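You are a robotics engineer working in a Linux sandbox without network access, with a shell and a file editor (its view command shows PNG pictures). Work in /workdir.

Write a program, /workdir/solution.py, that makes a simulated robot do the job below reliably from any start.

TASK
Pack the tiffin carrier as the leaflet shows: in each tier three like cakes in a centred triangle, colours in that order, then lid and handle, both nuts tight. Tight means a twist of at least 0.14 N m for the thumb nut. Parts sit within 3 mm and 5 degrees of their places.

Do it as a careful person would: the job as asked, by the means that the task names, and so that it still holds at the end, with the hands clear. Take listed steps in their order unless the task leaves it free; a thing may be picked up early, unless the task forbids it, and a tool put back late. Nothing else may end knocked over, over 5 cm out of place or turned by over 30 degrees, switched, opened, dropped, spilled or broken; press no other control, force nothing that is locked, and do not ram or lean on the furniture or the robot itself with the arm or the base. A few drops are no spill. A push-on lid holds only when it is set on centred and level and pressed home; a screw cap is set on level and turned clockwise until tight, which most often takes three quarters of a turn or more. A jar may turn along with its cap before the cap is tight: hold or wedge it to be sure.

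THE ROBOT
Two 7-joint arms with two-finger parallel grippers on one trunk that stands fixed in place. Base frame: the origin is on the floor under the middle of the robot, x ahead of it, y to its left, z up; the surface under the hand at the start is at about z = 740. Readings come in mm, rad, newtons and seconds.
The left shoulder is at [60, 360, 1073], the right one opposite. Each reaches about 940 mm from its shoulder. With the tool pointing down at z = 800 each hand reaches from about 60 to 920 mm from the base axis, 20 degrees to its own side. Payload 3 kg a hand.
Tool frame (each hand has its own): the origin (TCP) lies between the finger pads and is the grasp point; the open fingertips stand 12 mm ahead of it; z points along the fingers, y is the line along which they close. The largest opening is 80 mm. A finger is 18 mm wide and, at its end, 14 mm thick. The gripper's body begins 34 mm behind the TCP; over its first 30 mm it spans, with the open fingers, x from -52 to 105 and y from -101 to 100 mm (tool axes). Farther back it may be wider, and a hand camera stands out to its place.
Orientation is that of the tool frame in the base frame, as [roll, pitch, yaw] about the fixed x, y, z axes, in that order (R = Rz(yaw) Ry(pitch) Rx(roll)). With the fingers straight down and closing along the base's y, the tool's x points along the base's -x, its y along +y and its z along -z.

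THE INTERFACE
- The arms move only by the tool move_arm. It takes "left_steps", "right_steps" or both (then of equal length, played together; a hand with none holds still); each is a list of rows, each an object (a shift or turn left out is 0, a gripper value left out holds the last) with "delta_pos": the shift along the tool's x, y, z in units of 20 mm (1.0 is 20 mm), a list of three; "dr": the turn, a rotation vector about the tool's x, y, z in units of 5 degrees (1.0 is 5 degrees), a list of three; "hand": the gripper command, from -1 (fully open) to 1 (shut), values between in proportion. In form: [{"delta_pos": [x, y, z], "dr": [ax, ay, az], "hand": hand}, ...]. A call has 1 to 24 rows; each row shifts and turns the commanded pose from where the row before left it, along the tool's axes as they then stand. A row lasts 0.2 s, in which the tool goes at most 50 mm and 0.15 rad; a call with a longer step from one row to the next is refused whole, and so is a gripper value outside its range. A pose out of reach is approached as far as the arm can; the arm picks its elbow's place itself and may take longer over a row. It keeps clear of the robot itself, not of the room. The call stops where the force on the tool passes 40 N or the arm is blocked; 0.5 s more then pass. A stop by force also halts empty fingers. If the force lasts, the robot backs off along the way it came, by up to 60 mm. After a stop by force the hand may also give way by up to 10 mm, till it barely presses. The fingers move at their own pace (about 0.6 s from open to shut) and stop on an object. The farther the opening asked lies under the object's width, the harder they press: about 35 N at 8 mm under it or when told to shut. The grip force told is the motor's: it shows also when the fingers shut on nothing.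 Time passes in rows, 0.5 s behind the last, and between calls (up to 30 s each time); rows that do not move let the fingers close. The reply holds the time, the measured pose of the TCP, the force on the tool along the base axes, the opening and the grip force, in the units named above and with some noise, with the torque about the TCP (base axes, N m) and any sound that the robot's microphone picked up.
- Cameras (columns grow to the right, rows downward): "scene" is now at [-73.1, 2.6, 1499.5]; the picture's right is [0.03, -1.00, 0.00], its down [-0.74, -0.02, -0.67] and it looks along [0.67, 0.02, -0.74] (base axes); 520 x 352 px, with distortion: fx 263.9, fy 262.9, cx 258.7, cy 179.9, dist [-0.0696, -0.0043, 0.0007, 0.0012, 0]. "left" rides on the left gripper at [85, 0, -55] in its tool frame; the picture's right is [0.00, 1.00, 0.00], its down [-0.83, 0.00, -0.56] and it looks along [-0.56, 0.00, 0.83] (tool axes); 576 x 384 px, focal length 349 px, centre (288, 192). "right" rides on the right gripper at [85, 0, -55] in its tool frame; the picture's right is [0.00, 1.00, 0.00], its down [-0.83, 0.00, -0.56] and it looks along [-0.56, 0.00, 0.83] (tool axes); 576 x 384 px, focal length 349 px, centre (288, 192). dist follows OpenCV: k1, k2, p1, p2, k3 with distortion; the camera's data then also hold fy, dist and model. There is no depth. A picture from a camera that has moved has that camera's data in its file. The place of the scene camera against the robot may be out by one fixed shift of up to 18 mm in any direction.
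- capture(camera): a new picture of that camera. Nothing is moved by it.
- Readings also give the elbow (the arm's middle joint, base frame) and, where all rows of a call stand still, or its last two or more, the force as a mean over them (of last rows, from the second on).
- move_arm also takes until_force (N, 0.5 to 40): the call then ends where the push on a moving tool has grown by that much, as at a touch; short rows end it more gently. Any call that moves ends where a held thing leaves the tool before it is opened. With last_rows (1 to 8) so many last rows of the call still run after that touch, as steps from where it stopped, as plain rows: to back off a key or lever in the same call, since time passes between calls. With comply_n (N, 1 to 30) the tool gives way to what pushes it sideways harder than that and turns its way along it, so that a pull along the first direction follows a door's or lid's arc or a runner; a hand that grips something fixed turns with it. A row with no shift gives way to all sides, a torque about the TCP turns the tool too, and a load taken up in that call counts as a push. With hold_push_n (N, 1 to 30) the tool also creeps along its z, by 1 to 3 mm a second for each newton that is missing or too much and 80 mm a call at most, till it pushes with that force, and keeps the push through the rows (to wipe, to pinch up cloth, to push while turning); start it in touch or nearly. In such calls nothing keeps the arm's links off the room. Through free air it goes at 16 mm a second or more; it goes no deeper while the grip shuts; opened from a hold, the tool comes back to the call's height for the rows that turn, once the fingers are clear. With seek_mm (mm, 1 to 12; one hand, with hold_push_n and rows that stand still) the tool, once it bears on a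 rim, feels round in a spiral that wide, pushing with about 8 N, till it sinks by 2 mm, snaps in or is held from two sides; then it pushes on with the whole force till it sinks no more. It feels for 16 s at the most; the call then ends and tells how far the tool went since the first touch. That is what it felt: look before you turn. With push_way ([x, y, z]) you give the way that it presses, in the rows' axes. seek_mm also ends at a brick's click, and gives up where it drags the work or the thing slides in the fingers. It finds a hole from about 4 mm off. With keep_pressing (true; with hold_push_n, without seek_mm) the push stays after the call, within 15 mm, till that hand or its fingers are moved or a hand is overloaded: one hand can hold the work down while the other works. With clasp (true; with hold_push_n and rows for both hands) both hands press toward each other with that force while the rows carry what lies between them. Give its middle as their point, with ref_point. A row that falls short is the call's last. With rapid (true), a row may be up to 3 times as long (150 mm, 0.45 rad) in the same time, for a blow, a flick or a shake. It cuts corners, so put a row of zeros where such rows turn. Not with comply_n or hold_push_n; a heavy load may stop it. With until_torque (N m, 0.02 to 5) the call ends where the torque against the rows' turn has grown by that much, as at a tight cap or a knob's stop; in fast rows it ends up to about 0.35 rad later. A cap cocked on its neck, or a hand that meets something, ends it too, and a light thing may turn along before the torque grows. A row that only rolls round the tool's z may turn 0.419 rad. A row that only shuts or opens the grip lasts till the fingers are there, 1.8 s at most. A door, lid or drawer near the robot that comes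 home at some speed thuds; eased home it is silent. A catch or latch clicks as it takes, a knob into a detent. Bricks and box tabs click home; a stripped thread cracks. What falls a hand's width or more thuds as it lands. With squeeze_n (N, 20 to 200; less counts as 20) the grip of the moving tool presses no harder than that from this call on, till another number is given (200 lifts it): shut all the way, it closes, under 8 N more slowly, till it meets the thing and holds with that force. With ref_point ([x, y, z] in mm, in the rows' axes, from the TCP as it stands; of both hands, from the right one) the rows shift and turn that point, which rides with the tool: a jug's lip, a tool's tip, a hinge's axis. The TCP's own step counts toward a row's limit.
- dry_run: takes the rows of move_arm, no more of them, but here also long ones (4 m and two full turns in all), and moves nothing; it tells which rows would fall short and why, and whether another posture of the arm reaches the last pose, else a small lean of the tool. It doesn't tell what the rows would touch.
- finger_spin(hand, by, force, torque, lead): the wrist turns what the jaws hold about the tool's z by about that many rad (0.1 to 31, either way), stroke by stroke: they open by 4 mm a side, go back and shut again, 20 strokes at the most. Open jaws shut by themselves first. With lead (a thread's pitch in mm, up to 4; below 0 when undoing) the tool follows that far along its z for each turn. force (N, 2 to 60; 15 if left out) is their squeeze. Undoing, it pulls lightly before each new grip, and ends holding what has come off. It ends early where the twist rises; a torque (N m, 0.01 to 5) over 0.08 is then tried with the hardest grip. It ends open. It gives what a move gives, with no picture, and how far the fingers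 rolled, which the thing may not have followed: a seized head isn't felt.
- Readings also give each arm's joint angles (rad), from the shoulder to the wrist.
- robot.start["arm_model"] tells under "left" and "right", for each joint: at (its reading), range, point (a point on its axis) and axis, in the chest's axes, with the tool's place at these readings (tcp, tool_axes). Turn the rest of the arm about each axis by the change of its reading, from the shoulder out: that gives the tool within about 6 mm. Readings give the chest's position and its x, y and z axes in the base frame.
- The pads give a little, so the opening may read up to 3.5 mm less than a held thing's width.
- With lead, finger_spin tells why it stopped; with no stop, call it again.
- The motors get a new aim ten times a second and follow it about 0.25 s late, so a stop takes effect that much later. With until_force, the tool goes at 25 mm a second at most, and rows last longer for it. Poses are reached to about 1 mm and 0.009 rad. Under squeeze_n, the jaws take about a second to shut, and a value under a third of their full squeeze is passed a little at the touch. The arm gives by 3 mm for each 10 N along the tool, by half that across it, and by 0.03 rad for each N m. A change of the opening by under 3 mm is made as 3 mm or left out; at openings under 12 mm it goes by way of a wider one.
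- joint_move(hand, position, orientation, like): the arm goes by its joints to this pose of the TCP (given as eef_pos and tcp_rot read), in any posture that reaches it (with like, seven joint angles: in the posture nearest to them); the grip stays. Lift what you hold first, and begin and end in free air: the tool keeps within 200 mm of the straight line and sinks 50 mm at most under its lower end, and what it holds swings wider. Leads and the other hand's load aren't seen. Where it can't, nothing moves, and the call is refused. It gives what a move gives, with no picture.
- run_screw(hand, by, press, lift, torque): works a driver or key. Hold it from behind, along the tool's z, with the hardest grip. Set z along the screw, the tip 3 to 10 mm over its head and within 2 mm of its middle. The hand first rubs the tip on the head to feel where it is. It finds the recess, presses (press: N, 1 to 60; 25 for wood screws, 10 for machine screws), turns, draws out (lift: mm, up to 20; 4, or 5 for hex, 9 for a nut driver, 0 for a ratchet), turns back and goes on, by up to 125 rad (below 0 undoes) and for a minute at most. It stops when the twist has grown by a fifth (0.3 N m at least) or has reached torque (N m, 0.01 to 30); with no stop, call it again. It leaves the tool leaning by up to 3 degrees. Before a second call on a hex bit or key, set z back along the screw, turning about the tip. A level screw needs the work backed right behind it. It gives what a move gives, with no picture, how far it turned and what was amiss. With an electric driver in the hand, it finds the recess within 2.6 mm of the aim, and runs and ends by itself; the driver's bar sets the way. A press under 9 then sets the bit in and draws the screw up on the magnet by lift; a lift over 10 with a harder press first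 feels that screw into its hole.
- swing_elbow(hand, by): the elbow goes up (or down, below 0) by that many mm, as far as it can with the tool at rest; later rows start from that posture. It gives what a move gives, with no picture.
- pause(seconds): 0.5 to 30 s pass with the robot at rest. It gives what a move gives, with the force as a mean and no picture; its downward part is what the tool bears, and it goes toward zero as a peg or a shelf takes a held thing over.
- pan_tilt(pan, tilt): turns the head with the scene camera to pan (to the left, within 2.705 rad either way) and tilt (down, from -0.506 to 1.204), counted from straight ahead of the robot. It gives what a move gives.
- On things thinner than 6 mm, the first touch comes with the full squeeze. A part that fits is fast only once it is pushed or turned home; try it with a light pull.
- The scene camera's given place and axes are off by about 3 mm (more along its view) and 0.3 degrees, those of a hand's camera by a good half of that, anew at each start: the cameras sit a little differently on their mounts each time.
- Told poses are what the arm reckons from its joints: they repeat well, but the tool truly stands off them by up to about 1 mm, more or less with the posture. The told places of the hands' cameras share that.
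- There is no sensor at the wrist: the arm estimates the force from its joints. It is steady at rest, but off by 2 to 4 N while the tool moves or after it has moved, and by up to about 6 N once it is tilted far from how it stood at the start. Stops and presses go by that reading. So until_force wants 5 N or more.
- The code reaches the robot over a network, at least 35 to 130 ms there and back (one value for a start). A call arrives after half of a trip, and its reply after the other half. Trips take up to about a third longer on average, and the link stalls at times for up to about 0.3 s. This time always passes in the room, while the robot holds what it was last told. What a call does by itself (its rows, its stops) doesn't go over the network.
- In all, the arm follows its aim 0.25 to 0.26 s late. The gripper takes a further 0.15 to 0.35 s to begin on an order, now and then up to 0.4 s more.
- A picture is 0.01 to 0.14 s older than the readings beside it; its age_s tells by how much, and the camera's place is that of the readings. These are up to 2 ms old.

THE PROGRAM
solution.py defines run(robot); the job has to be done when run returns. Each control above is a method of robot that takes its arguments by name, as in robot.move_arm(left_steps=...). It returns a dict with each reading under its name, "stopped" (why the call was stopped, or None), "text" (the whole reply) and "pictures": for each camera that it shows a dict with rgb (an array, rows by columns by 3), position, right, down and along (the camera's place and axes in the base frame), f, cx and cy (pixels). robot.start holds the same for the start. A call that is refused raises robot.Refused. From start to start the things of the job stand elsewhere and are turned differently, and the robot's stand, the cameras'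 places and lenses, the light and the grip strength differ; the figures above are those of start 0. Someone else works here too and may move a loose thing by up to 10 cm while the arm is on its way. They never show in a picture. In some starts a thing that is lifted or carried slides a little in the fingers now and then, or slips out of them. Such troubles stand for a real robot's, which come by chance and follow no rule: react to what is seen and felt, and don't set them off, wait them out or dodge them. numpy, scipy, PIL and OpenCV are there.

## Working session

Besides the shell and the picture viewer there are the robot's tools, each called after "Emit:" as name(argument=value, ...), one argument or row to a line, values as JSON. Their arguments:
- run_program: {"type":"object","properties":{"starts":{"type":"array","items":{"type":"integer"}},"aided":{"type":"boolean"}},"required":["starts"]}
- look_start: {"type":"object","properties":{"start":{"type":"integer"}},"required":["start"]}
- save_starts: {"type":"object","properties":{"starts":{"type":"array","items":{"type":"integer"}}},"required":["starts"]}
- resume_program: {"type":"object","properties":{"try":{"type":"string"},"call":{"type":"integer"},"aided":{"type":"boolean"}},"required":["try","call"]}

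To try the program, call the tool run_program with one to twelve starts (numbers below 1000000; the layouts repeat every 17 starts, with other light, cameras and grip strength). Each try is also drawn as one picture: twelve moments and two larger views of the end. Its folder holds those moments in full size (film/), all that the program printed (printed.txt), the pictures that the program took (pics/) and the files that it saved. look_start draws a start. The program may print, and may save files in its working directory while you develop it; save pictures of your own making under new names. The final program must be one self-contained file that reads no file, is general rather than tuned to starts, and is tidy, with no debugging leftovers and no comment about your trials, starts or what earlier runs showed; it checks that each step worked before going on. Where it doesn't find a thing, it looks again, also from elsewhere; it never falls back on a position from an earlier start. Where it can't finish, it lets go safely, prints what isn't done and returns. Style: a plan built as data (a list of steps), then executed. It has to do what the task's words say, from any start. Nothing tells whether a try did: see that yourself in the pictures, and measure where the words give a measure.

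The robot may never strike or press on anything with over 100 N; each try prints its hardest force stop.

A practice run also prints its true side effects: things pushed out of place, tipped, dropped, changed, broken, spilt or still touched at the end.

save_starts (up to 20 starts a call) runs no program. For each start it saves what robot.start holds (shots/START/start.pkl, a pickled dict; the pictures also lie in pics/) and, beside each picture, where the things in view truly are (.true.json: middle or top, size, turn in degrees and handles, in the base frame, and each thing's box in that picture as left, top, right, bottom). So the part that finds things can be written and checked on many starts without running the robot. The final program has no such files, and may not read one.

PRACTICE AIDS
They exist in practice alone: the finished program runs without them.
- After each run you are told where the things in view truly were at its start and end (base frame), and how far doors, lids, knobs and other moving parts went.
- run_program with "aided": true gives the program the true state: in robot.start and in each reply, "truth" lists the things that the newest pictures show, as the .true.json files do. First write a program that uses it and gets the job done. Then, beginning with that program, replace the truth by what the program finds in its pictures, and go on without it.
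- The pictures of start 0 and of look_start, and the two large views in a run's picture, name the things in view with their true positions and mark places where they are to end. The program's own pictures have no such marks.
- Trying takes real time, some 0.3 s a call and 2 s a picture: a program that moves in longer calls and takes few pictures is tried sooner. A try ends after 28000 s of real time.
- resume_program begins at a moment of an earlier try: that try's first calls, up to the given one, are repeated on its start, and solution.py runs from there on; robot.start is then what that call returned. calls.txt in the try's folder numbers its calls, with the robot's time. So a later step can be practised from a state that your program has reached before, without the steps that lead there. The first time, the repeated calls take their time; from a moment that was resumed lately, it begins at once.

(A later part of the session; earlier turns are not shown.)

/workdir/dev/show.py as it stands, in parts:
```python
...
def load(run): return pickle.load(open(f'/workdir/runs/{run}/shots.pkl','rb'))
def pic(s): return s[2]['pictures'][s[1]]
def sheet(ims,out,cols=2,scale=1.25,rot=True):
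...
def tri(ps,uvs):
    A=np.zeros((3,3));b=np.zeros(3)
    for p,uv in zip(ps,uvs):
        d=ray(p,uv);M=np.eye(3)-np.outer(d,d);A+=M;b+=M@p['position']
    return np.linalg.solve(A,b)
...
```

```bash
cd /workdir; cat runs/005_start16/printed.txt | cut -c1-260
```

```text
right go [ 450. -400. 1100.] got [ 449.5 -399.9 1099.7] rpy [ 179.79    0.11 -179.91] F [-0.8, 1.1, -0.6] M [-0.09, -0.11, -0.04] gap 80.1 grip 0.0 t 1.8  {}
left go [ 550.  150. 1050.] got [ 550.   149.3 1050.5] rpy [ 180.02   10.37 -149.71] F [0.7, 2.0, 1.7] M [-0.17, -0.01, -0.05] gap 80.1 grip 0.1 t 3.7  {}
left go [ 550.4  150.6 1050. ] got [ 550.6  150.6 1050. ] rpy [-179.79  -10.14  149.31] F [0.7, -1.1, 2.4] M [0.19, -0.06, 0.06] gap 80.1 grip 0.0 t 6.5  {}
left go [ 600.  100. 1050.] got [ 600.3  100.2 1050. ] rpy [-179.79   25.73 -179.79] F [0.0, 0.4, 1.0] M [-0.08, 0.06, 0.06] gap 80.1 grip 0.1 t 8.9  {}
left go [865.71 -20.   926.96] got [863.8  -2.8 926.4] rpy [-179.79   25.95 -179.74] F [1.4, -1.4, 2.8] M [0.19, 0.23, 0.03] gap 80.1 grip 0.1 t 13.7  {'left hand out of reach, approached as far as the arm can': 'row 5 (row 5: the arm is stretched; short by 17
left go [905.71 -23.   993.96] got [863.8  -2.6 928.1] rpy [-179.79   25.95 -179.74] F [0.8, 0.7, 0.9] M [-0.08, 0.05, -0.03] gap 80.1 grip 0.0 t 14.6  {'left hand out of reach, approached as far as the arm can': 'row 1 (row 1: the arm is stretched; short by 3
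left go [ 600.  200. 1050.] got [558.2 220.  983.2] rpy [-179.91    0.11  179.91] F [1.2, -0.6, 2.9] M [0.22, -0.01, 0.1] gap 80.1 grip 0.1 t 18.0  {}
left go [ 560.  100. 1080.] got [ 518.1  119.9 1013.6] rpy [179.97   0.11 179.91] F [-0.5, 1.4, 1.8] M [-0.05, -0.22, 0.09] gap 80.1 grip 0.0 t 19.6  {}
left go [ 501.64   39.   1008.04] got [459.6  59.  941.8] rpy [-179.91    0.11  179.91] F [1.9, 0.7, 3.4] M [0.03, 0.03, 0.05] gap 80.1 grip 0.0 t 21.1  {}
left go [ 560.  100. 1080.] got [ 518.2  120.6 1013.8] rpy [179.91   0.11 120.09] F [1.5, -0.3, -0.1] M [0.16, -0.13, 0.09] gap 80.1 grip 0.1 t 24.0  {}
left go [ 551.82  125.92 1008.04] got [510.2 146.6 941.3] rpy [179.91   0.11 120.09] F [-0.4, 0.7, 1.3] M [0.01, -0.11, 0.1] gap 80.1 grip 0.1 t 25.3  {}
left go [ 560.  100. 1080.] got [ 518.1  120.  1013.2] rpy [179.91   0.    60.1 ] F [0.5, 0.6, 3.7] M [0.0, -0.08, -0.01] gap 80.1 grip 0.1 t 28.2  {}
left go [ 652.18  125.92 1008.04] got [609.5 146.5 941.2] rpy [179.91   0.    60.22] F [0.7, -1.5, 1.2] M [0.18, -0.03, -0.07] gap 80.1 grip 0.1 t 29.8  {}
left go [ 560.  100. 1080.] got [ 517.5  120.7 1012.4] rpy [-179.91    0.11 -130.12] F [1.1, -0.7, 2.0] M [0.17, 0.08, -0.08] gap 80.1 grip 0.1 t 36.0  {}
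left go [ 537.49  -37.88 1008.04] got [495.5 -17.6 940.9] rpy [-179.91    0.   -130.12] F [1.8, 0.1, 2.4] M [0.07, 0.08, 0.06] gap 80.1 grip 0.1 t 37.7  {}
left go [ 560.  100. 1080.] got [ 518.   120.8 1013. ] rpy [ 179.91  -12.61 -179.91] F [0.2, -1.4, 2.3] M [0.26, -0.12, 0.08] gap 80.1 grip 0.1 t 40.2  {}
left go [ 603.19   39.   1030.03] got [561.1  59.6 962.7] rpy [-179.79  -25.1   179.91] F [-0.2, -0.3, 3.5] M [0.12, -0.32, -0.04] gap 80.1 grip 0.1 t 41.7  {}
left go [ 560.  100. 1080.] got [ 518.2  120.8 1012.9] rpy [-179.91   12.49  120.21] F [2.4, 1.3, 1.5] M [-0.02, 0.18, 0.0] gap 80.1 grip 0.0 t 44.8  {}
left go [523.33 175.26 929.82] got [481.5 195.8 861.9] rpy [179.91  24.98 120.21] F [1.5, 0.0, 2.7] M [0.18, 0.03, 0.06] gap 80.1 grip 0.1 t 46.7  {}
left go [ 560.  100. 1080.] got [ 517.9  121.  1012.4] rpy [-179.79   22.57   90.36] F [2.0, 0.3, 2.4] M [0.03, 0.13, 0.01] gap 80.1 grip 0.2 t 48.8  {}
left go [602.   234.68 867.58] got [560.7 255.3 801.5] rpy [179.11  45.32  89.32] F [4.0, -3.2, 10.7] M [0.4, -0.07, -0.14] gap 79.8 grip 0.0 t 51.1  {}
left go [ 560.  100. 1080.] got [ 518.2  120.9 1012.8] rpy [-179.56   14.9  -179.97] F [1.3, -0.7, 0.8] M [0.08, 0.05, -0.05] gap 80.1 grip 0.1 t 54.8  {}
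left go [451.07  39.   906.86] got [409.3  59.1 839.7] rpy [179.79  30.08 179.79] F [0.7, -0.4, 1.6] M [0.22, 0.07, 0.18] gap 80.1 grip 0.0 t 58.1  {}
left go [ 560.  250. 1080.] got [ 517.7  271.1 1012.8] rpy [179.97  -0.11 179.91] F [1.2, 0.6, 2.7] M [0.07, -0.03, -0.01] gap 80.1 grip 0.1 t 60.9  {}
left go [616.43 278.   902.03] got [575.1 298.2 834.1] rpy [-179.91    0.    179.79] F [0.3, -0.9, 2.7] M [0.19, -0.13, -0.03] gap 80.1 grip 0.1 t 62.8  {}
left go [644.99 295.34 915.92] got [603. 316. 848.] rpy [179.91 -10.03 120.09] F [-1.3, -0.2, 2.3] M [0.09, -0.29, -0.07] gap 80.1 grip 0.1 t 65.7  {}
left go [630.21 248.45 902.03] got [588.6 269.  834.3] rpy [ 179.79    0.   -129.89] F [0.7, -0.3, 2.1] M [0.21, 0.01, -0.03] gap 80.1 grip 0.1 t 69.7  {}
left go [684.38 278.   914.27] got [642.3 298.6 846. ] rpy [-179.91  -29.97  179.91] F [1.1, -1.3, 3.9] M [0.28, -0.26, 0.07] gap 80.1 grip 0.1 t 72.4  {}
left go [563.63 244.74 878.95] got [521.4 265.1 811.3] rpy [ 179.79   24.81 -159.97] F [0.8, 0.4, 2.3] M [-0.02, 0.27, 0.05] gap 80.1 grip 0.0 t 75.9  {}
left go [ 500.  300. 1000.] got [457.8 320.7 932.6] rpy [180.02  -0.11 179.97] F [1.6, -1.2, 1.6] M [0.36, 0.11, -0.05] gap 80.1 grip 0.1 t 77.9  {}
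left go [446.66 246.   865.48] got [405.4 267.1 797.6] rpy [-179.91   -0.23  179.97] F [0.5, -0.8, 1.4] M [0.16, 0.02, 0.08] gap 80.1 grip 0.0 t 79.7  {}
left go [460.33 269.68 865.48] got [419.1 290.3 797.9] rpy [-179.68   -0.11  119.81] F [-0.9, -0.9, 2.3] M [0.13, -0.21, 0.08] gap 80.1 grip 0.1 t 82.5  {}
left go [487.67 269.68 865.48] got [445.6 290.5 797.7] rpy [179.91   0.17  59.87] F [0.1, 0.3, 2.3] M [0.05, -0.11, 0.01] gap 80.1 grip 0.0 t 85.4  {}
left go [456.43 225.06 865.48] got [414.5 245.5 798.1] rpy [ 179.91    0.   -130.12] F [2.3, 0.6, 4.2] M [0.04, 0.1, 0.1] gap 80.1 grip 0.1 t 91.6  {}
left go [504.11 246.   884.3 ] got [462.1 266.3 816.9] rpy [-179.91  -30.19  179.91] F [1.0, 1.1, 0.9] M [0.09, -0.19, 0.13] gap 80.1 grip 0.1 t 94.2  {}
left go [377.08 246.   845.72] got [335.3 266.7 778.2] rpy [-179.79   29.91  179.91] F [0.5, -0.6, 2.6] M [0.1, 0.18, 0.04] gap 80.1 grip 0.0 t 97.9  {}
left go [ 430.  150. 1000.] got [377.7 189.7 901.3] rpy [-179.79    6.07 -180.02] F [1.1, 0.1, 0.6] M [0.11, 0.05, 0.05] gap 80.1 grip 0.1 t 101.4  {'left hand out of reach, approached as far as the arm can': 'row 5 (row 5: joint 5, 6 at its end (1 is at the s
left go [424.06  84.57 865.48] got [385.5 123.8 767.8] rpy [176.01   4.58 139.8 ] F [2.0, -0.7, 1.6] M [0.21, 0.15, 0.12] gap 80.1 grip 0.0 t 103.5  {}
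left go [417.66  67.   865.48] got [379.1 106.  767.5] rpy [-179.85    6.02  179.79] F [2.1, -0.9, 1.7] M [0.06, 0.09, 0.11] gap 80.1 grip 0.0 t 105.8  {}
left go [467.51  48.11 894.27] got [390.7 102.1 775. ] rpy [177.1   -1.6  169.48] F [0.0, -0.1, 4.0] M [0.05, -0.15, 0.08] gap 80.1 grip 0.0 t 107.2  {'left hand out of reach, approached as far as the arm can': 'row 3 (row 3: joint 5, 6 at its end (1 is at the
left go [363.86 135.09 850.08] got [371.5 107.2 755.3] rpy [179.11  14.78 170.63] F [-0.3, -0.2, 0.9] M [0.15, -0.02, 0.01] gap 80.1 grip 0.1 t 108.7 STOP stopped in row 4 (left hand): the force on the tool passed its limit at 42 N (the readings are from after
left go [ 430.  150. 1050.] got [ 428.7  149.  1050.1] rpy [179.79   0.29 179.91] F [1.1, -0.8, 2.3] M [0.32, 0.13, -0.02] gap 80.1 grip 0.1 t 114.8  {'stops so far': '1, the hardest at 42 N'}
left go [ 700.  300. 1050.] got [ 699.6  298.6 1051.3] rpy [179.79   0.29 179.91] F [1.2, -0.5, 2.5] M [0.11, 0.06, 0.02] gap 80.1 grip 0.0 t 117.5  {'stops so far': '1, the hardest at 42 N'}
left go [813.75 286.   819.11] got [813.6 285.  820.4] rpy [179.91   0.29 179.97] F [1.4, 0.2, 3.6] M [-0.04, 0.07, 0.02] gap 80.1 grip 0.1 t 119.9  {'stops so far': '1, the hardest at 42 N'}
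left go [813.57 285.52 819.11] got [813.5 284.4 820.8] rpy [179.79   0.23 139.86] F [0.5, -1.0, 2.4] M [0.21, -0.02, 0.01] gap 80.1 grip 0.1 t 122.2  {'stops so far': '1, the hardest at 42 N'}
left go [ 700.  300. 1050.] got [ 699.4  299.  1051.5] rpy [179.91   0.4  179.79] F [-0.1, -1.1, 2.0] M [0.31, -0.12, 0.05] gap 80.1 grip 0.1 t 124.6  {'stops so far': '1, the hardest at 42 N'}
right grip 56 got [ 544.9 -498.   819.8] rpy [179.97   0.17 179.91] F [-0.8, 1.2, 0.2] M [-0.26, 0.11, -0.12] gap 55.9 grip 0.0 t 144.3  {'stops so far': '1, the hardest at 42 N'}
right go [ 545. -499.  756.] got [ 545.3 -498.1  755.9] rpy [179.97   0.17 179.79] F [-1.0, 1.5, 0.3] M [-0.14, -0.05, 0.03] gap 55.9 grip 0.0 t 146.1  {'stops so far': '1, the hardest at 42 N'}
right grip 41 got [ 545.2 -498.1  755.9] rpy [179.97   0.17 179.79] F [-1.0, 1.3, 0.3] M [-0.12, -0.06, 0.02] gap 41.1 grip 0.0 t 147.8  {'stops so far': '1, the hardest at 42 N'}
right grip 35 got [ 545.2 -498.1  755.9] rpy [179.97   0.17 179.79] F [-0.9, 1.3, 0.4] M [-0.12, -0.05, 0.02] gap 35.6 grip 1.0 t 149.3  {'stops so far': '1, the hardest at 42 N'}
right go [ 545. -499.  768.] got [ 545.5 -497.9  767.2] rpy [179.97   0.17 179.79] F [-1.0, 1.6, -0.7] M [-0.14, -0.22, -0.26] gap 35.6 grip 0.8 t 150.8  {'stops so far': '1, the hardest at 42 N'}
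right go [ 545. -499.  756.] got [ 545.4 -498.1  755.1] rpy [179.97   0.17 179.79] F [-1.0, 1.9, 0.2] M [-0.28, 0.09, -0.15] gap 35.4 grip 1.3 t 152.2  {'stops so far': '1, the hardest at 42 N'}
right grip 50 got [ 545.4 -498.   755.1] rpy [179.97   0.17 179.79] F [-0.9, 1.8, 0.5] M [-0.27, 0.09, -0.16] gap 50.4 grip 0.1 t 153.8  {'stops so far': '1, the hardest at 42 N'}
right go [ 545. -499.  816.] got [ 545.  -498.   815.5] rpy [179.97   0.17 179.79] F [-0.6, 2.6, 0.7] M [-0.23, -0.05, 0.05] gap 50.4 grip 0.2 t 155.3  {'stops so far': '1, the hardest at 42 N'}
right grip 80 got [ 545.  -498.   815.5] rpy [179.97   0.11 179.79] F [-0.7, 2.6, 0.7] M [-0.22, -0.05, 0.06] gap 80.1 grip 0.1 t 156.9  {'stops so far': '1, the hardest at 42 N'}
right grip 56 got [ 611.8 -406.1  819.5] rpy [ 179.74    0.23 -179.91] F [0.1, 0.6, -0.8] M [-0.23, 0.1, -0.06] gap 55.9 grip 0.2 t 172.8  {'stops so far': '1, the hardest at 42 N'}
right go [ 612. -407.  756.] got [ 611.7 -406.   755. ] rpy [ 179.74    0.23 -179.91] F [-0.4, 2.4, -0.9] M [-0.36, 0.08, -0.06] gap 55.9 grip 0.0 t 174.6  {'stops so far': '1, the hardest at 42 N'}
right grip 41 got [ 611.7 -406.   755.1] rpy [ 179.74    0.23 -179.91] F [-0.3, 2.4, -0.7] M [-0.36, 0.08, -0.07] gap 41.1 grip 0.0 t 176.3  {'stops so far': '1, the hardest at 42 N'}
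right grip 33 got [ 611.7 -406.   755.1] rpy [ 179.74    0.23 -179.91] F [-0.5, 2.4, -0.8] M [-0.36, 0.07, -0.06] gap 33.8 grip 2.3 t 177.8  {'stops so far': '1, the hardest at 42 N'}
right go [ 612. -407.  768.] got [ 611.8 -406.3  767.4] rpy [ 179.74    0.23 -179.91] F [-0.4, 2.5, -1.8] M [-0.21, 0.04, 0.0] gap 33.8 grip 1.6 t 179.3  {'stops so far': '1, the hardest at 42 N'}
right go [ 612. -407.  756.] got [ 611.9 -406.4  755.7] rpy [ 179.74    0.23 -179.91] F [-0.1, 1.4, -0.1] M [-0.11, 0.06, -0.05] gap 33.8 grip 1.7 t 180.7  {'stops so far': '1, the hardest at 42 N'}
right grip 50 got [ 611.9 -406.3  755.7] rpy [ 179.74    0.23 -179.91] F [-0.2, 1.5, 0.1] M [-0.12, 0.06, -0.05] gap 49.7 grip 0.1 t 182.3  {'stops so far': '1, the hardest at 42 N'}
right go [ 612. -407.  816.] got [ 611.6 -405.9  815.9] rpy [ 179.74    0.23 -179.91] F [-1.6, 1.0, -1.1] M [-0.18, -0.04, -0.18] gap 49.7 grip 0.0 t 183.8  {'stops so far': '1, the hardest at 42 N'}
right grip 80 got [ 611.6 -405.9  815.9] rpy [ 179.74    0.23 -179.91] F [-1.7, 0.9, -1.3] M [-0.17, -0.06, -0.18] gap 79.8 grip 0.0 t 185.2  {'stops so far': '1, the hardest at 42 N'}
right go [376. -63. 950.] got [374.4 -62.1 950.1] rpy [-179.97    0.11 -179.91] F [-0.4, 0.9, -1.0] M [-0.09, 0.06, -0.17] gap 79.8 grip 0.0 t 188.5  {'stops so far': '1, the hardest at 42 N'}
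right go [376.75 -63.   822.11] got [375.7 -61.9 822.2] rpy [-179.91    0.11  179.97] F [-0.4, 2.1, 0.9] M [-0.23, 0.03, -0.17] gap 79.8 grip 0.0 t 190.3  {'stops so far': '1, the hardest at 42 N'}
right go [376.37 -62.35 822.11] got [375.3 -61.1 821.6] rpy [-179.79    0.   -119.92] F [0.4, 1.6, -0.3] M [-0.13, 0.1, -0.07] gap 79.8 grip 0.1 t 193.1  {'stops so far': '1, the hardest at 42 N'}
right grip 56 got [375.3 -62.  819.7] rpy [-179.79    0.    179.91] F [-0.5, 1.0, 0.2] M [-0.02, 0.06, 0.04] gap 55.6 grip 0.0 t 202.4  {'stops so far': '1, the hardest at 42 N'}
right go [376. -63. 756.] got [374.8 -61.7 755.7] rpy [-179.79    0.11  179.91] F [-1.5, 2.1, 0.9] M [-0.17, 0.09, -0.05] gap 55.6 grip 0.1 t 204.2  {'stops so far': '1, the hardest at 42 N'}
right grip 41 got [374.7 -61.8 755.7] rpy [-179.79    0.11  179.91] F [-1.6, 2.2, 0.9] M [-0.18, 0.07, -0.04] gap 40.8 grip 0.0 t 205.6  {'stops so far': '1, the hardest at 42 N'}
right grip 34 got [374.7 -61.8 755.6] rpy [-179.79    0.11  179.91] F [-1.5, 2.2, 0.8] M [-0.18, 0.07, -0.05] gap 34.3 grip 2.1 t 207.0  {'stops so far': '1, the hardest at 42 N'}
right go [376. -63. 768.] got [375.  -62.1 767.7] rpy [-179.79    0.    179.91] F [-1.9, 1.2, -0.5] M [-0.06, -0.15, -0.2] gap 34.3 grip 1.2 t 208.4  {'stops so far': '1, the hardest at 42 N'}
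right go [376. -63. 756.] got [375.3 -61.9 756. ] rpy [-179.79    0.11  179.91] F [-0.9, 1.5, 0.6] M [-0.02, 0.0, -0.14] gap 34.3 grip 1.6 t 209.8  {'stops so far': '1, the hardest at 42 N'}
right grip 50 got [375.1 -61.8 755.9] rpy [ 179.79    0.   -179.97] F [-0.9, 1.8, 0.5] M [-0.14, -0.13, -0.05] gap 50.4 grip 0.0 t 211.2  {'stops so far': '1, the hardest at 42 N'}
right go [376. -63. 816.] got [374.9 -61.9 816. ] rpy [ 179.79    0.   -179.97] F [-0.6, 2.0, -0.5] M [-0.15, -0.13, -0.01] gap 50.4 grip 0.0 t 212.8  {'stops so far': '1, the hardest at 42 N'}
right grip 80 got [375.  -61.9 815.9] rpy [ 179.79    0.   -179.97] F [-0.6, 2.0, -0.8] M [-0.17, -0.13, -0.01] gap 80.1 grip 0.0 t 214.5  {'stops so far': '1, the hardest at 42 N'}
right go [ 450. -400. 1100.] got [ 449.6 -399.6 1099.9] rpy [-179.91    0.23 -179.91] F [-0.8, 1.5, -0.6] M [-0.26, -0.02, -0.01] gap 80.1 grip 0.1 t 217.9  {'stops so far': '1, the hardest at 42 N'}
    {'name': 'ang ku cake', 'centre': [737.0, -30.0, 751.0], 'size': [37.0, 37.0, 22.0], 'yaw': -54.0, 'tilt': 0, 'foot_top_z': [740.0, 762.0]}
    {'name': 'ang ku cake', 'centre': [518.0, -226.0, 757.0], 'size': [37.0, 37.0, 22.0], 'yaw': 19.0, 'tilt': 0, 'foot_top_z': [746.0, 768.0]}
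    {'name': 'ang ku cake', 'centre': [545.0, -498.0, 751.0], 'size': [37.0, 37.0, 22.0], 'yaw': -47.0, 'tilt': 0, 'foot_top_z': [740.0, 762.0]}
    {'name': 'pandan cup cake', 'centre': [537.0, -290.0, 757.0], 'size': [37.0, 37.0, 23.0], 'yaw': 164.0, 'tilt': 0, 'foot_top_z': [746.0, 769.0]}
    {'name': 'pandan cup cake', 'centre': [612.0, -407.0, 751.0], 'size': [37.0, 37.0, 23.0], 'yaw': 73.0, 'tilt': 0, 'foot_top_z': [740.0, 763.0]}
    {'name': 'pandan cup cake', 'centre': [474.0, -79.0, 757.0], 'size': [37.0, 37.0, 23.0], 'yaw': 119.0, 'tilt': 0, 'foot_top_z': [746.0, 769.0]}
    {'name': 'apam cake', 'centre': [398.0, -397.0, 757.0], 'size': [37.0, 37.0, 26.0], 'yaw': 41.0, 'tilt': 16, 'foot_top_z': [737.0, 776.0]}
    {'name': 'apam cake', 'centre': [376.0, -63.0, 753.0], 'size': [37.0, 37.0, 26.0], 'yaw': -58.0, 'tilt': 0, 'foot_top_z': [740.0, 766.0]}
    {'name': 'apam cake', 'centre': [656.0, -332.0, 753.0], 'size': [37.0, 37.0, 26.0], 'yaw': 41.0, 'tilt': 0, 'foot_top_z': [740.0, 766.0]}
```

```bash
cd /workdir; python3 - <<'EOF'
import sys; sys.path.insert(0,'dev')
from show import *
sh=load('005_start16')
print([(i,s[0]) for i,s in enumerate(sh)])
sheet([(i,pic(sh[i])['rgb']) for i in (0,1)],'tmp/s.png',1,2)
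idx=[i for i,s in enumerate(sh) if 'gripped' in s[0] or 'lifted' in s[0]]
sheet([(i,pic(sh[i])['rgb']) for i in idx],'tmp/s2.png',2,1)
EOF
```

```text
[(0, 'p5'), (1, 'p7'), (2, 'p3'), (3, 'frame'), (4, 'frame'), (5, 'frame'), (6, 'frame'), (7, 'frame'), (8, 'frame'), (9, 'frame'), (10, 'frame'), (11, 'tier'), (12, 'tier'), (13, 'tier'), (14, 'tier'), (15, 'tier'), (16, 'lid'), (17, 'lid'), (18, 'lid'), (19, 'lid'), (20, 'lid'), (21, 'lid'), (22, 'handle'), (23, 'handle'), (24, 'handle'), (25, 'handle'), (26, 'handle'), (27, 'nut'), (28, 'nut'), (29, 'ang'), (30, 'ang'), (31, 'ang'), (32, 'ang'), (33, 'ang around'), (34, 'ang gripped'), (35, 'ang lifted'), (36, 'pandan'), (37, 'pandan'), (38, 'pandan'), (39, 'pandan'), (40, 'pandan around'), (41, 'pandan gripped'), (42, 'pandan lifted'), (43, 'apam'), (44, 'apam'), (45, 'apam'), (46, 'apam'), (47, 'apam around'), (48, 'apam gripped'), (49, 'apam lifted')]
```

View /workdir/tmp/s.png

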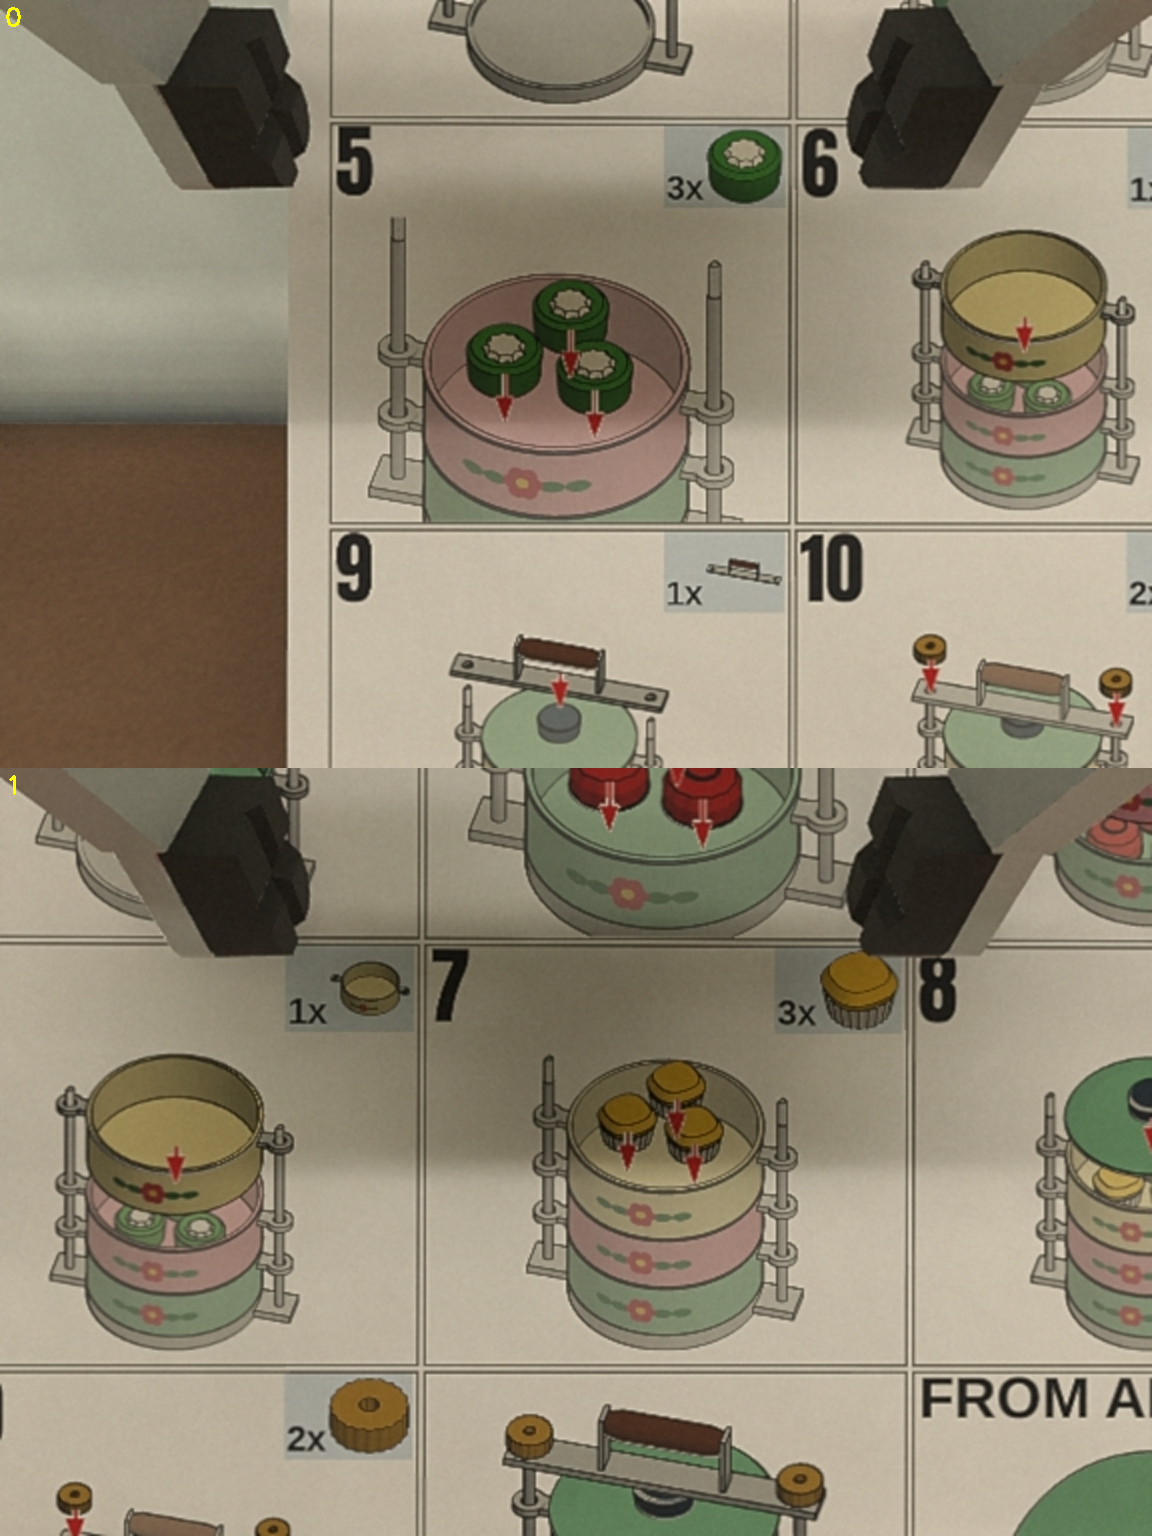

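View /workdir/tmp/s2.png

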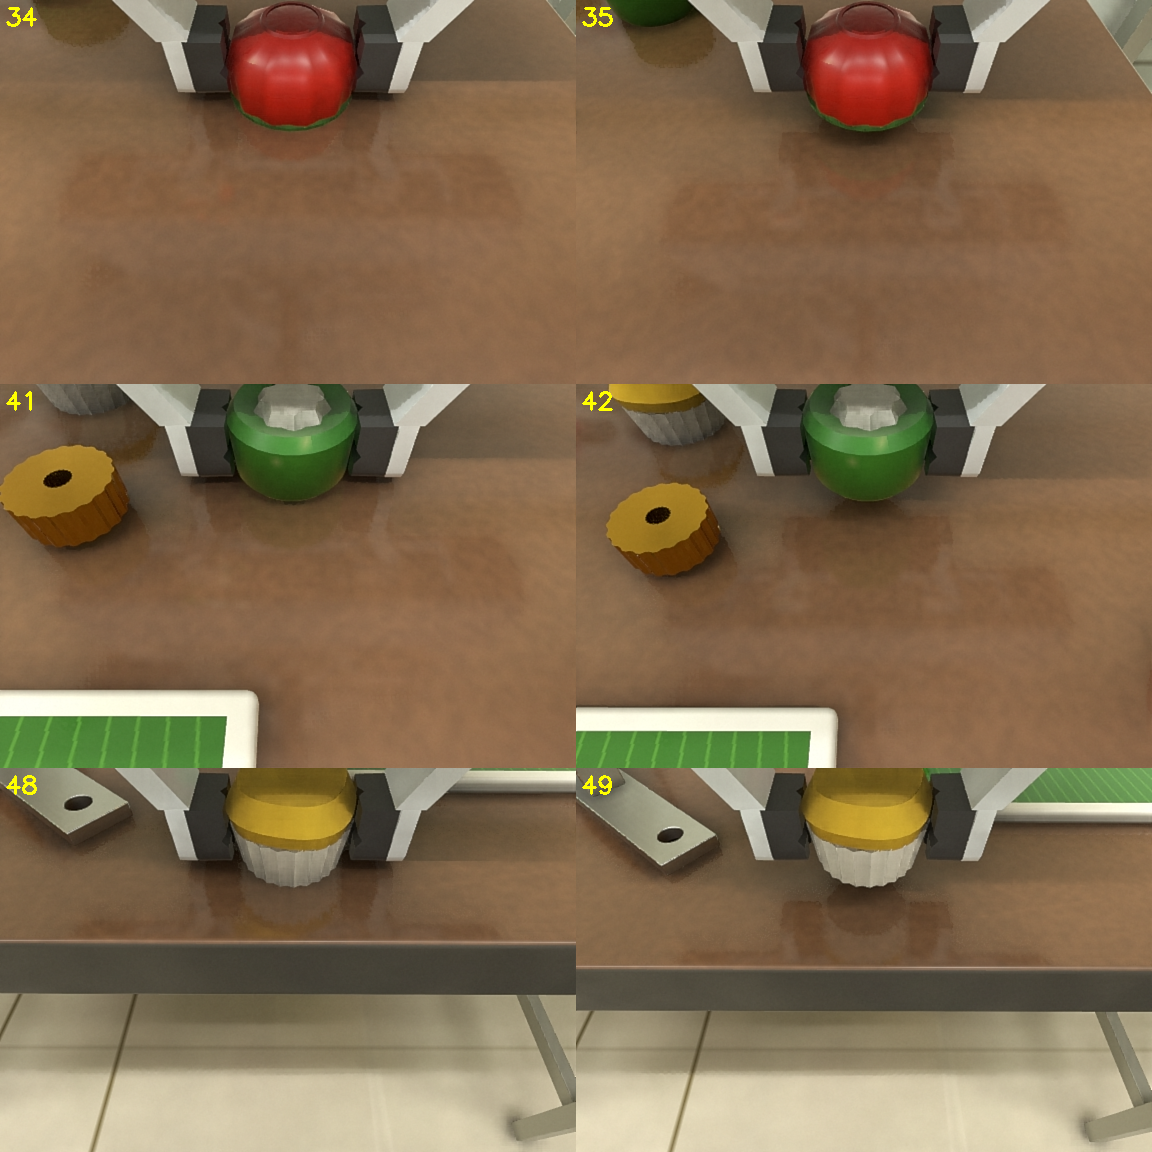

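```bash
cd /workdir; python3 - <<'EOF'
import sys; sys.path.insert(0,'dev')
from show import *
sh=load('005_start16')
a,b=pic(sh[0]),pic(sh[1])
s=cv2.SIFT_create()
g=lambda p:cv2.resize(cv2.cvtColor(p['rgb'],cv2.COLOR_RGB2GRAY),None,fx=2,fy=2,interpolation=cv2.INTER_CUBIC)
k1,d1=s.detectAndCompute(g(a),None);k2,d2=s.detectAndCompute(g(b),None)
m=[x for x,y in cv2.BFMatcher().knnMatch(d1,d2,2) if x.distance<.7*y.distance]
A=np.array([k1[x.queryIdx].pt for x in m])/2;B=np.array([k2[x.trainIdx].pt for x in m])/2
k=np.linalg.norm(A-B,axis=1)>30;A=A[k];B=B[k]
H,inl=cv2.findHomography(A,B,cv2.RANSAC,1.0); inl=inl[:,0]>0
X=np.array([tri([a,b],[u,v]) for u,v in zip(A[inl],B[inl])])
c=X.mean(0);n=np.linalg.svd(X-c)[2][2];print(len(X),c,n)
# rectify by the panel's corners
def rect(p,corners,name):
    im=np.ascontiguousarray(p['rgb'][::-1,::-1,::-1])
    src=np.float32(corners)/2-0.25
    H=cv2.getPerspectiveTransform(src,np.float32([[0,0],[1150,0],[1150,1000],[0,1000]]))
    o=cv2.warpPerspective(im,H,(1150,1000),flags=cv2.INTER_CUBIC)
    o=np.clip(o*1.5,0,255).astype(np.uint8)
    cv2.imwrite(name,o)
rect(a,[(331,124),(791,126),(790,523),(331,521)],'tmp/r5.png')
rect(b,[(425,945-768),(908,947-768),(905,1364-768),(424,1365-768)],'tmp/r7.png')
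EOF
```

```text
168 [877.8209288   81.34882083 851.47254508] [-0.86689095 -0.00565592  0.49846573]
```

View /workdir/tmp/r5.png

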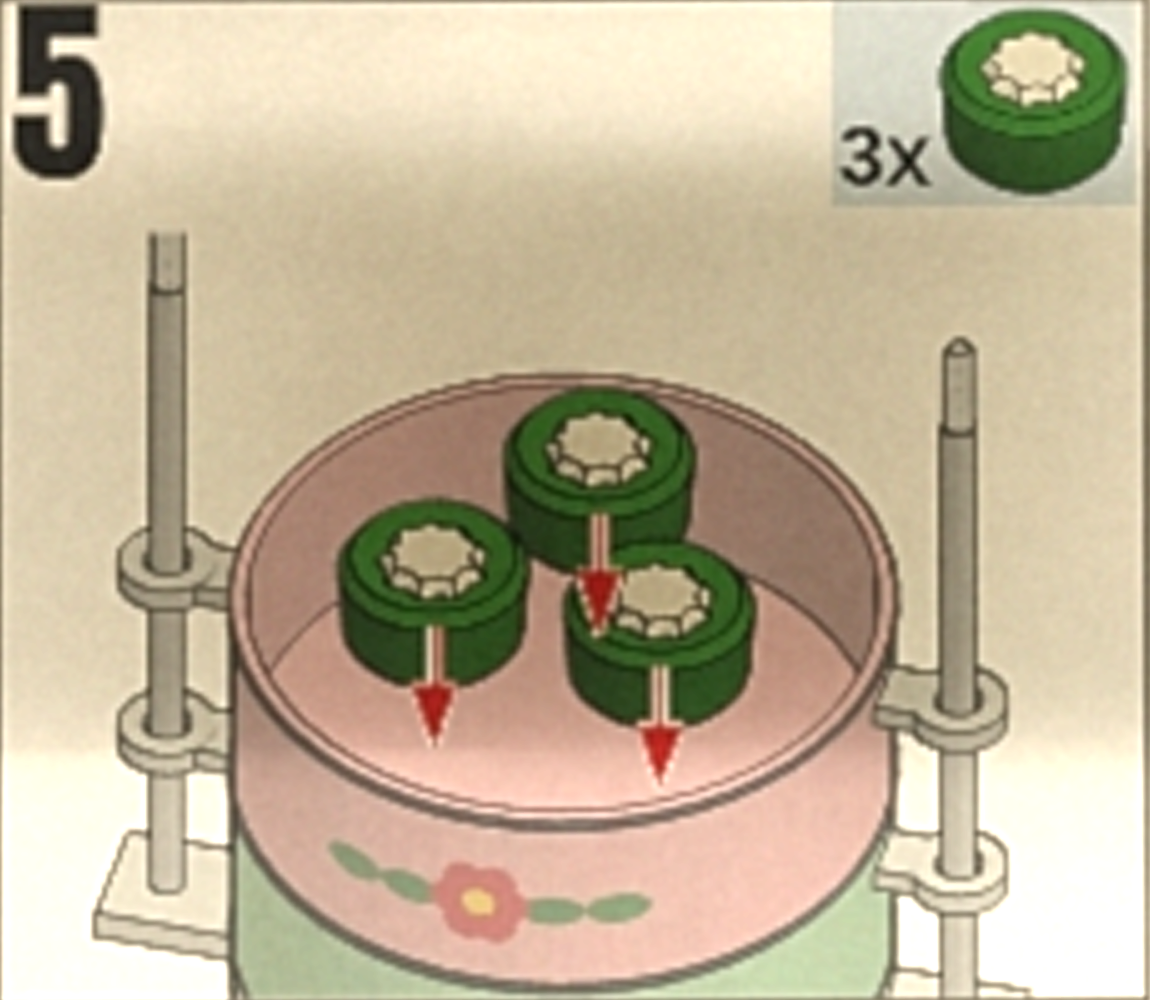

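```bash
cd /workdir; python3 dev/show.py 005_start16 "[3,4,5,7,8,9,10,11,14,15,16,21]" 3 1
```

```text
(no output)
```

View /workdir/tmp/s.png

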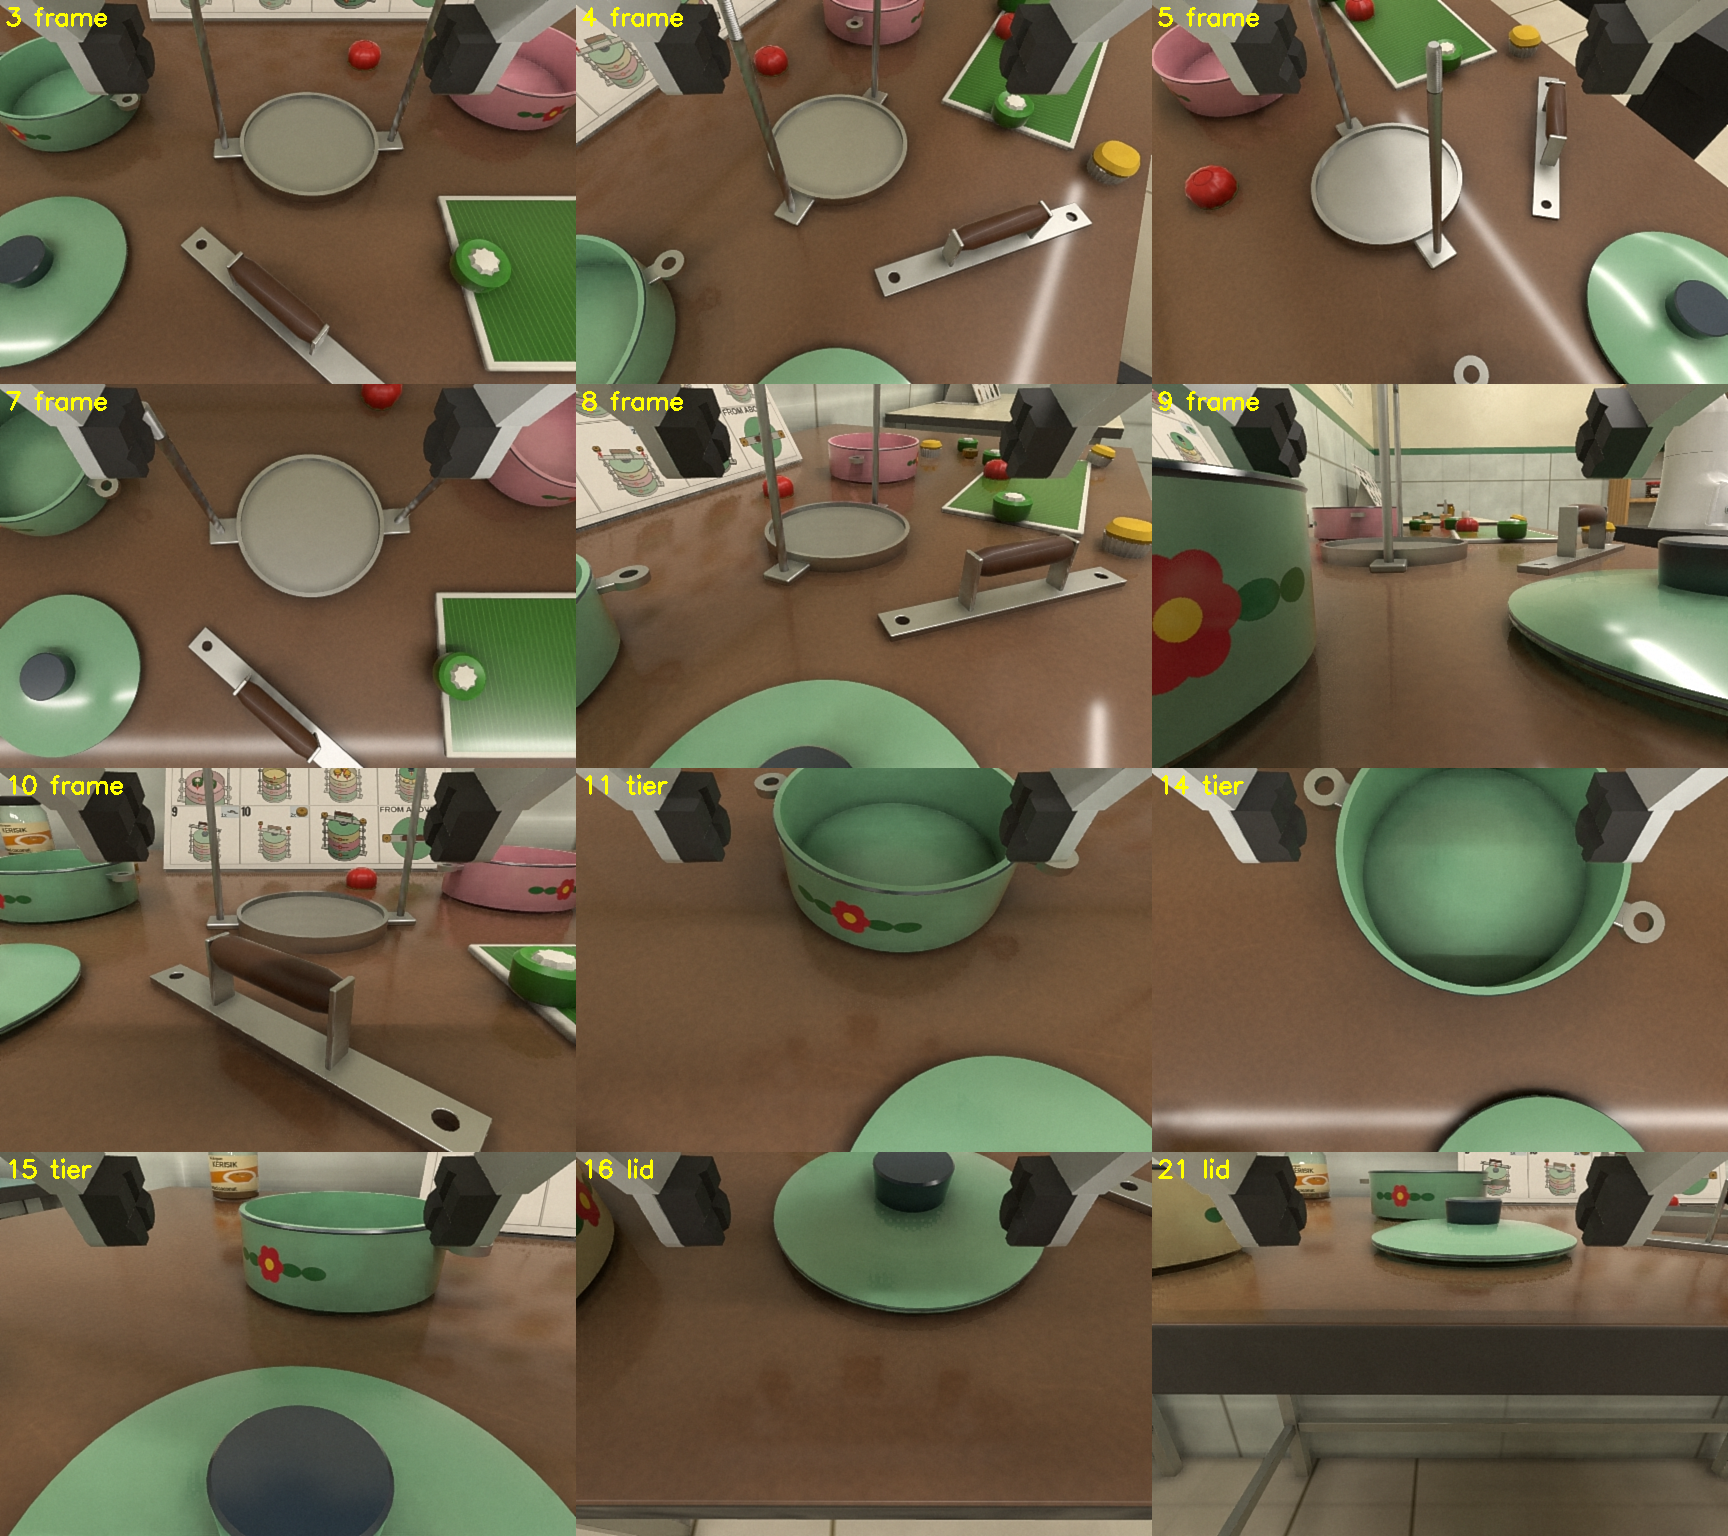

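```bash
cd /workdir; python3 - <<'EOF'
import sys; sys.path.insert(0,'dev')
from show import *
sh=load('005_start16'); s0=load('003_start0')
def crop(s,x,y,w,z):
    im=np.ascontiguousarray(pic(s)['rgb'][::-1,::-1,::-1])
    x=int(np.clip(x-w//2,0,576-w));y=int(np.clip(y-w//2,0,384-w))
    return cv2.resize(im[y:y+w,x:x+w],(400,400),interpolation=cv2.INTER_CUBIC)
t=[crop(sh[5],282,65,80,0),crop(s0[5],306,175,80,0),crop(s0[3],185,130,60,0),crop(s0[4],380,110,60,0),
   crop(sh[8],215,175,80,0),crop(sh[9],240,165,70,0),crop(sh[8],40,190,80,0),crop(sh[14],485,150,80,0),
   crop(sh[21],325,80,130,0),crop(sh[21],395,92,70,0),crop(sh[10],320,250,130,0),crop(s0[12],70,205,100,0)]
cv2.imwrite('tmp/s.png',np.vstack([np.hstack(t[i:i+4]) for i in (0,4,8)]))
EOF
```

```text
(no output)
```

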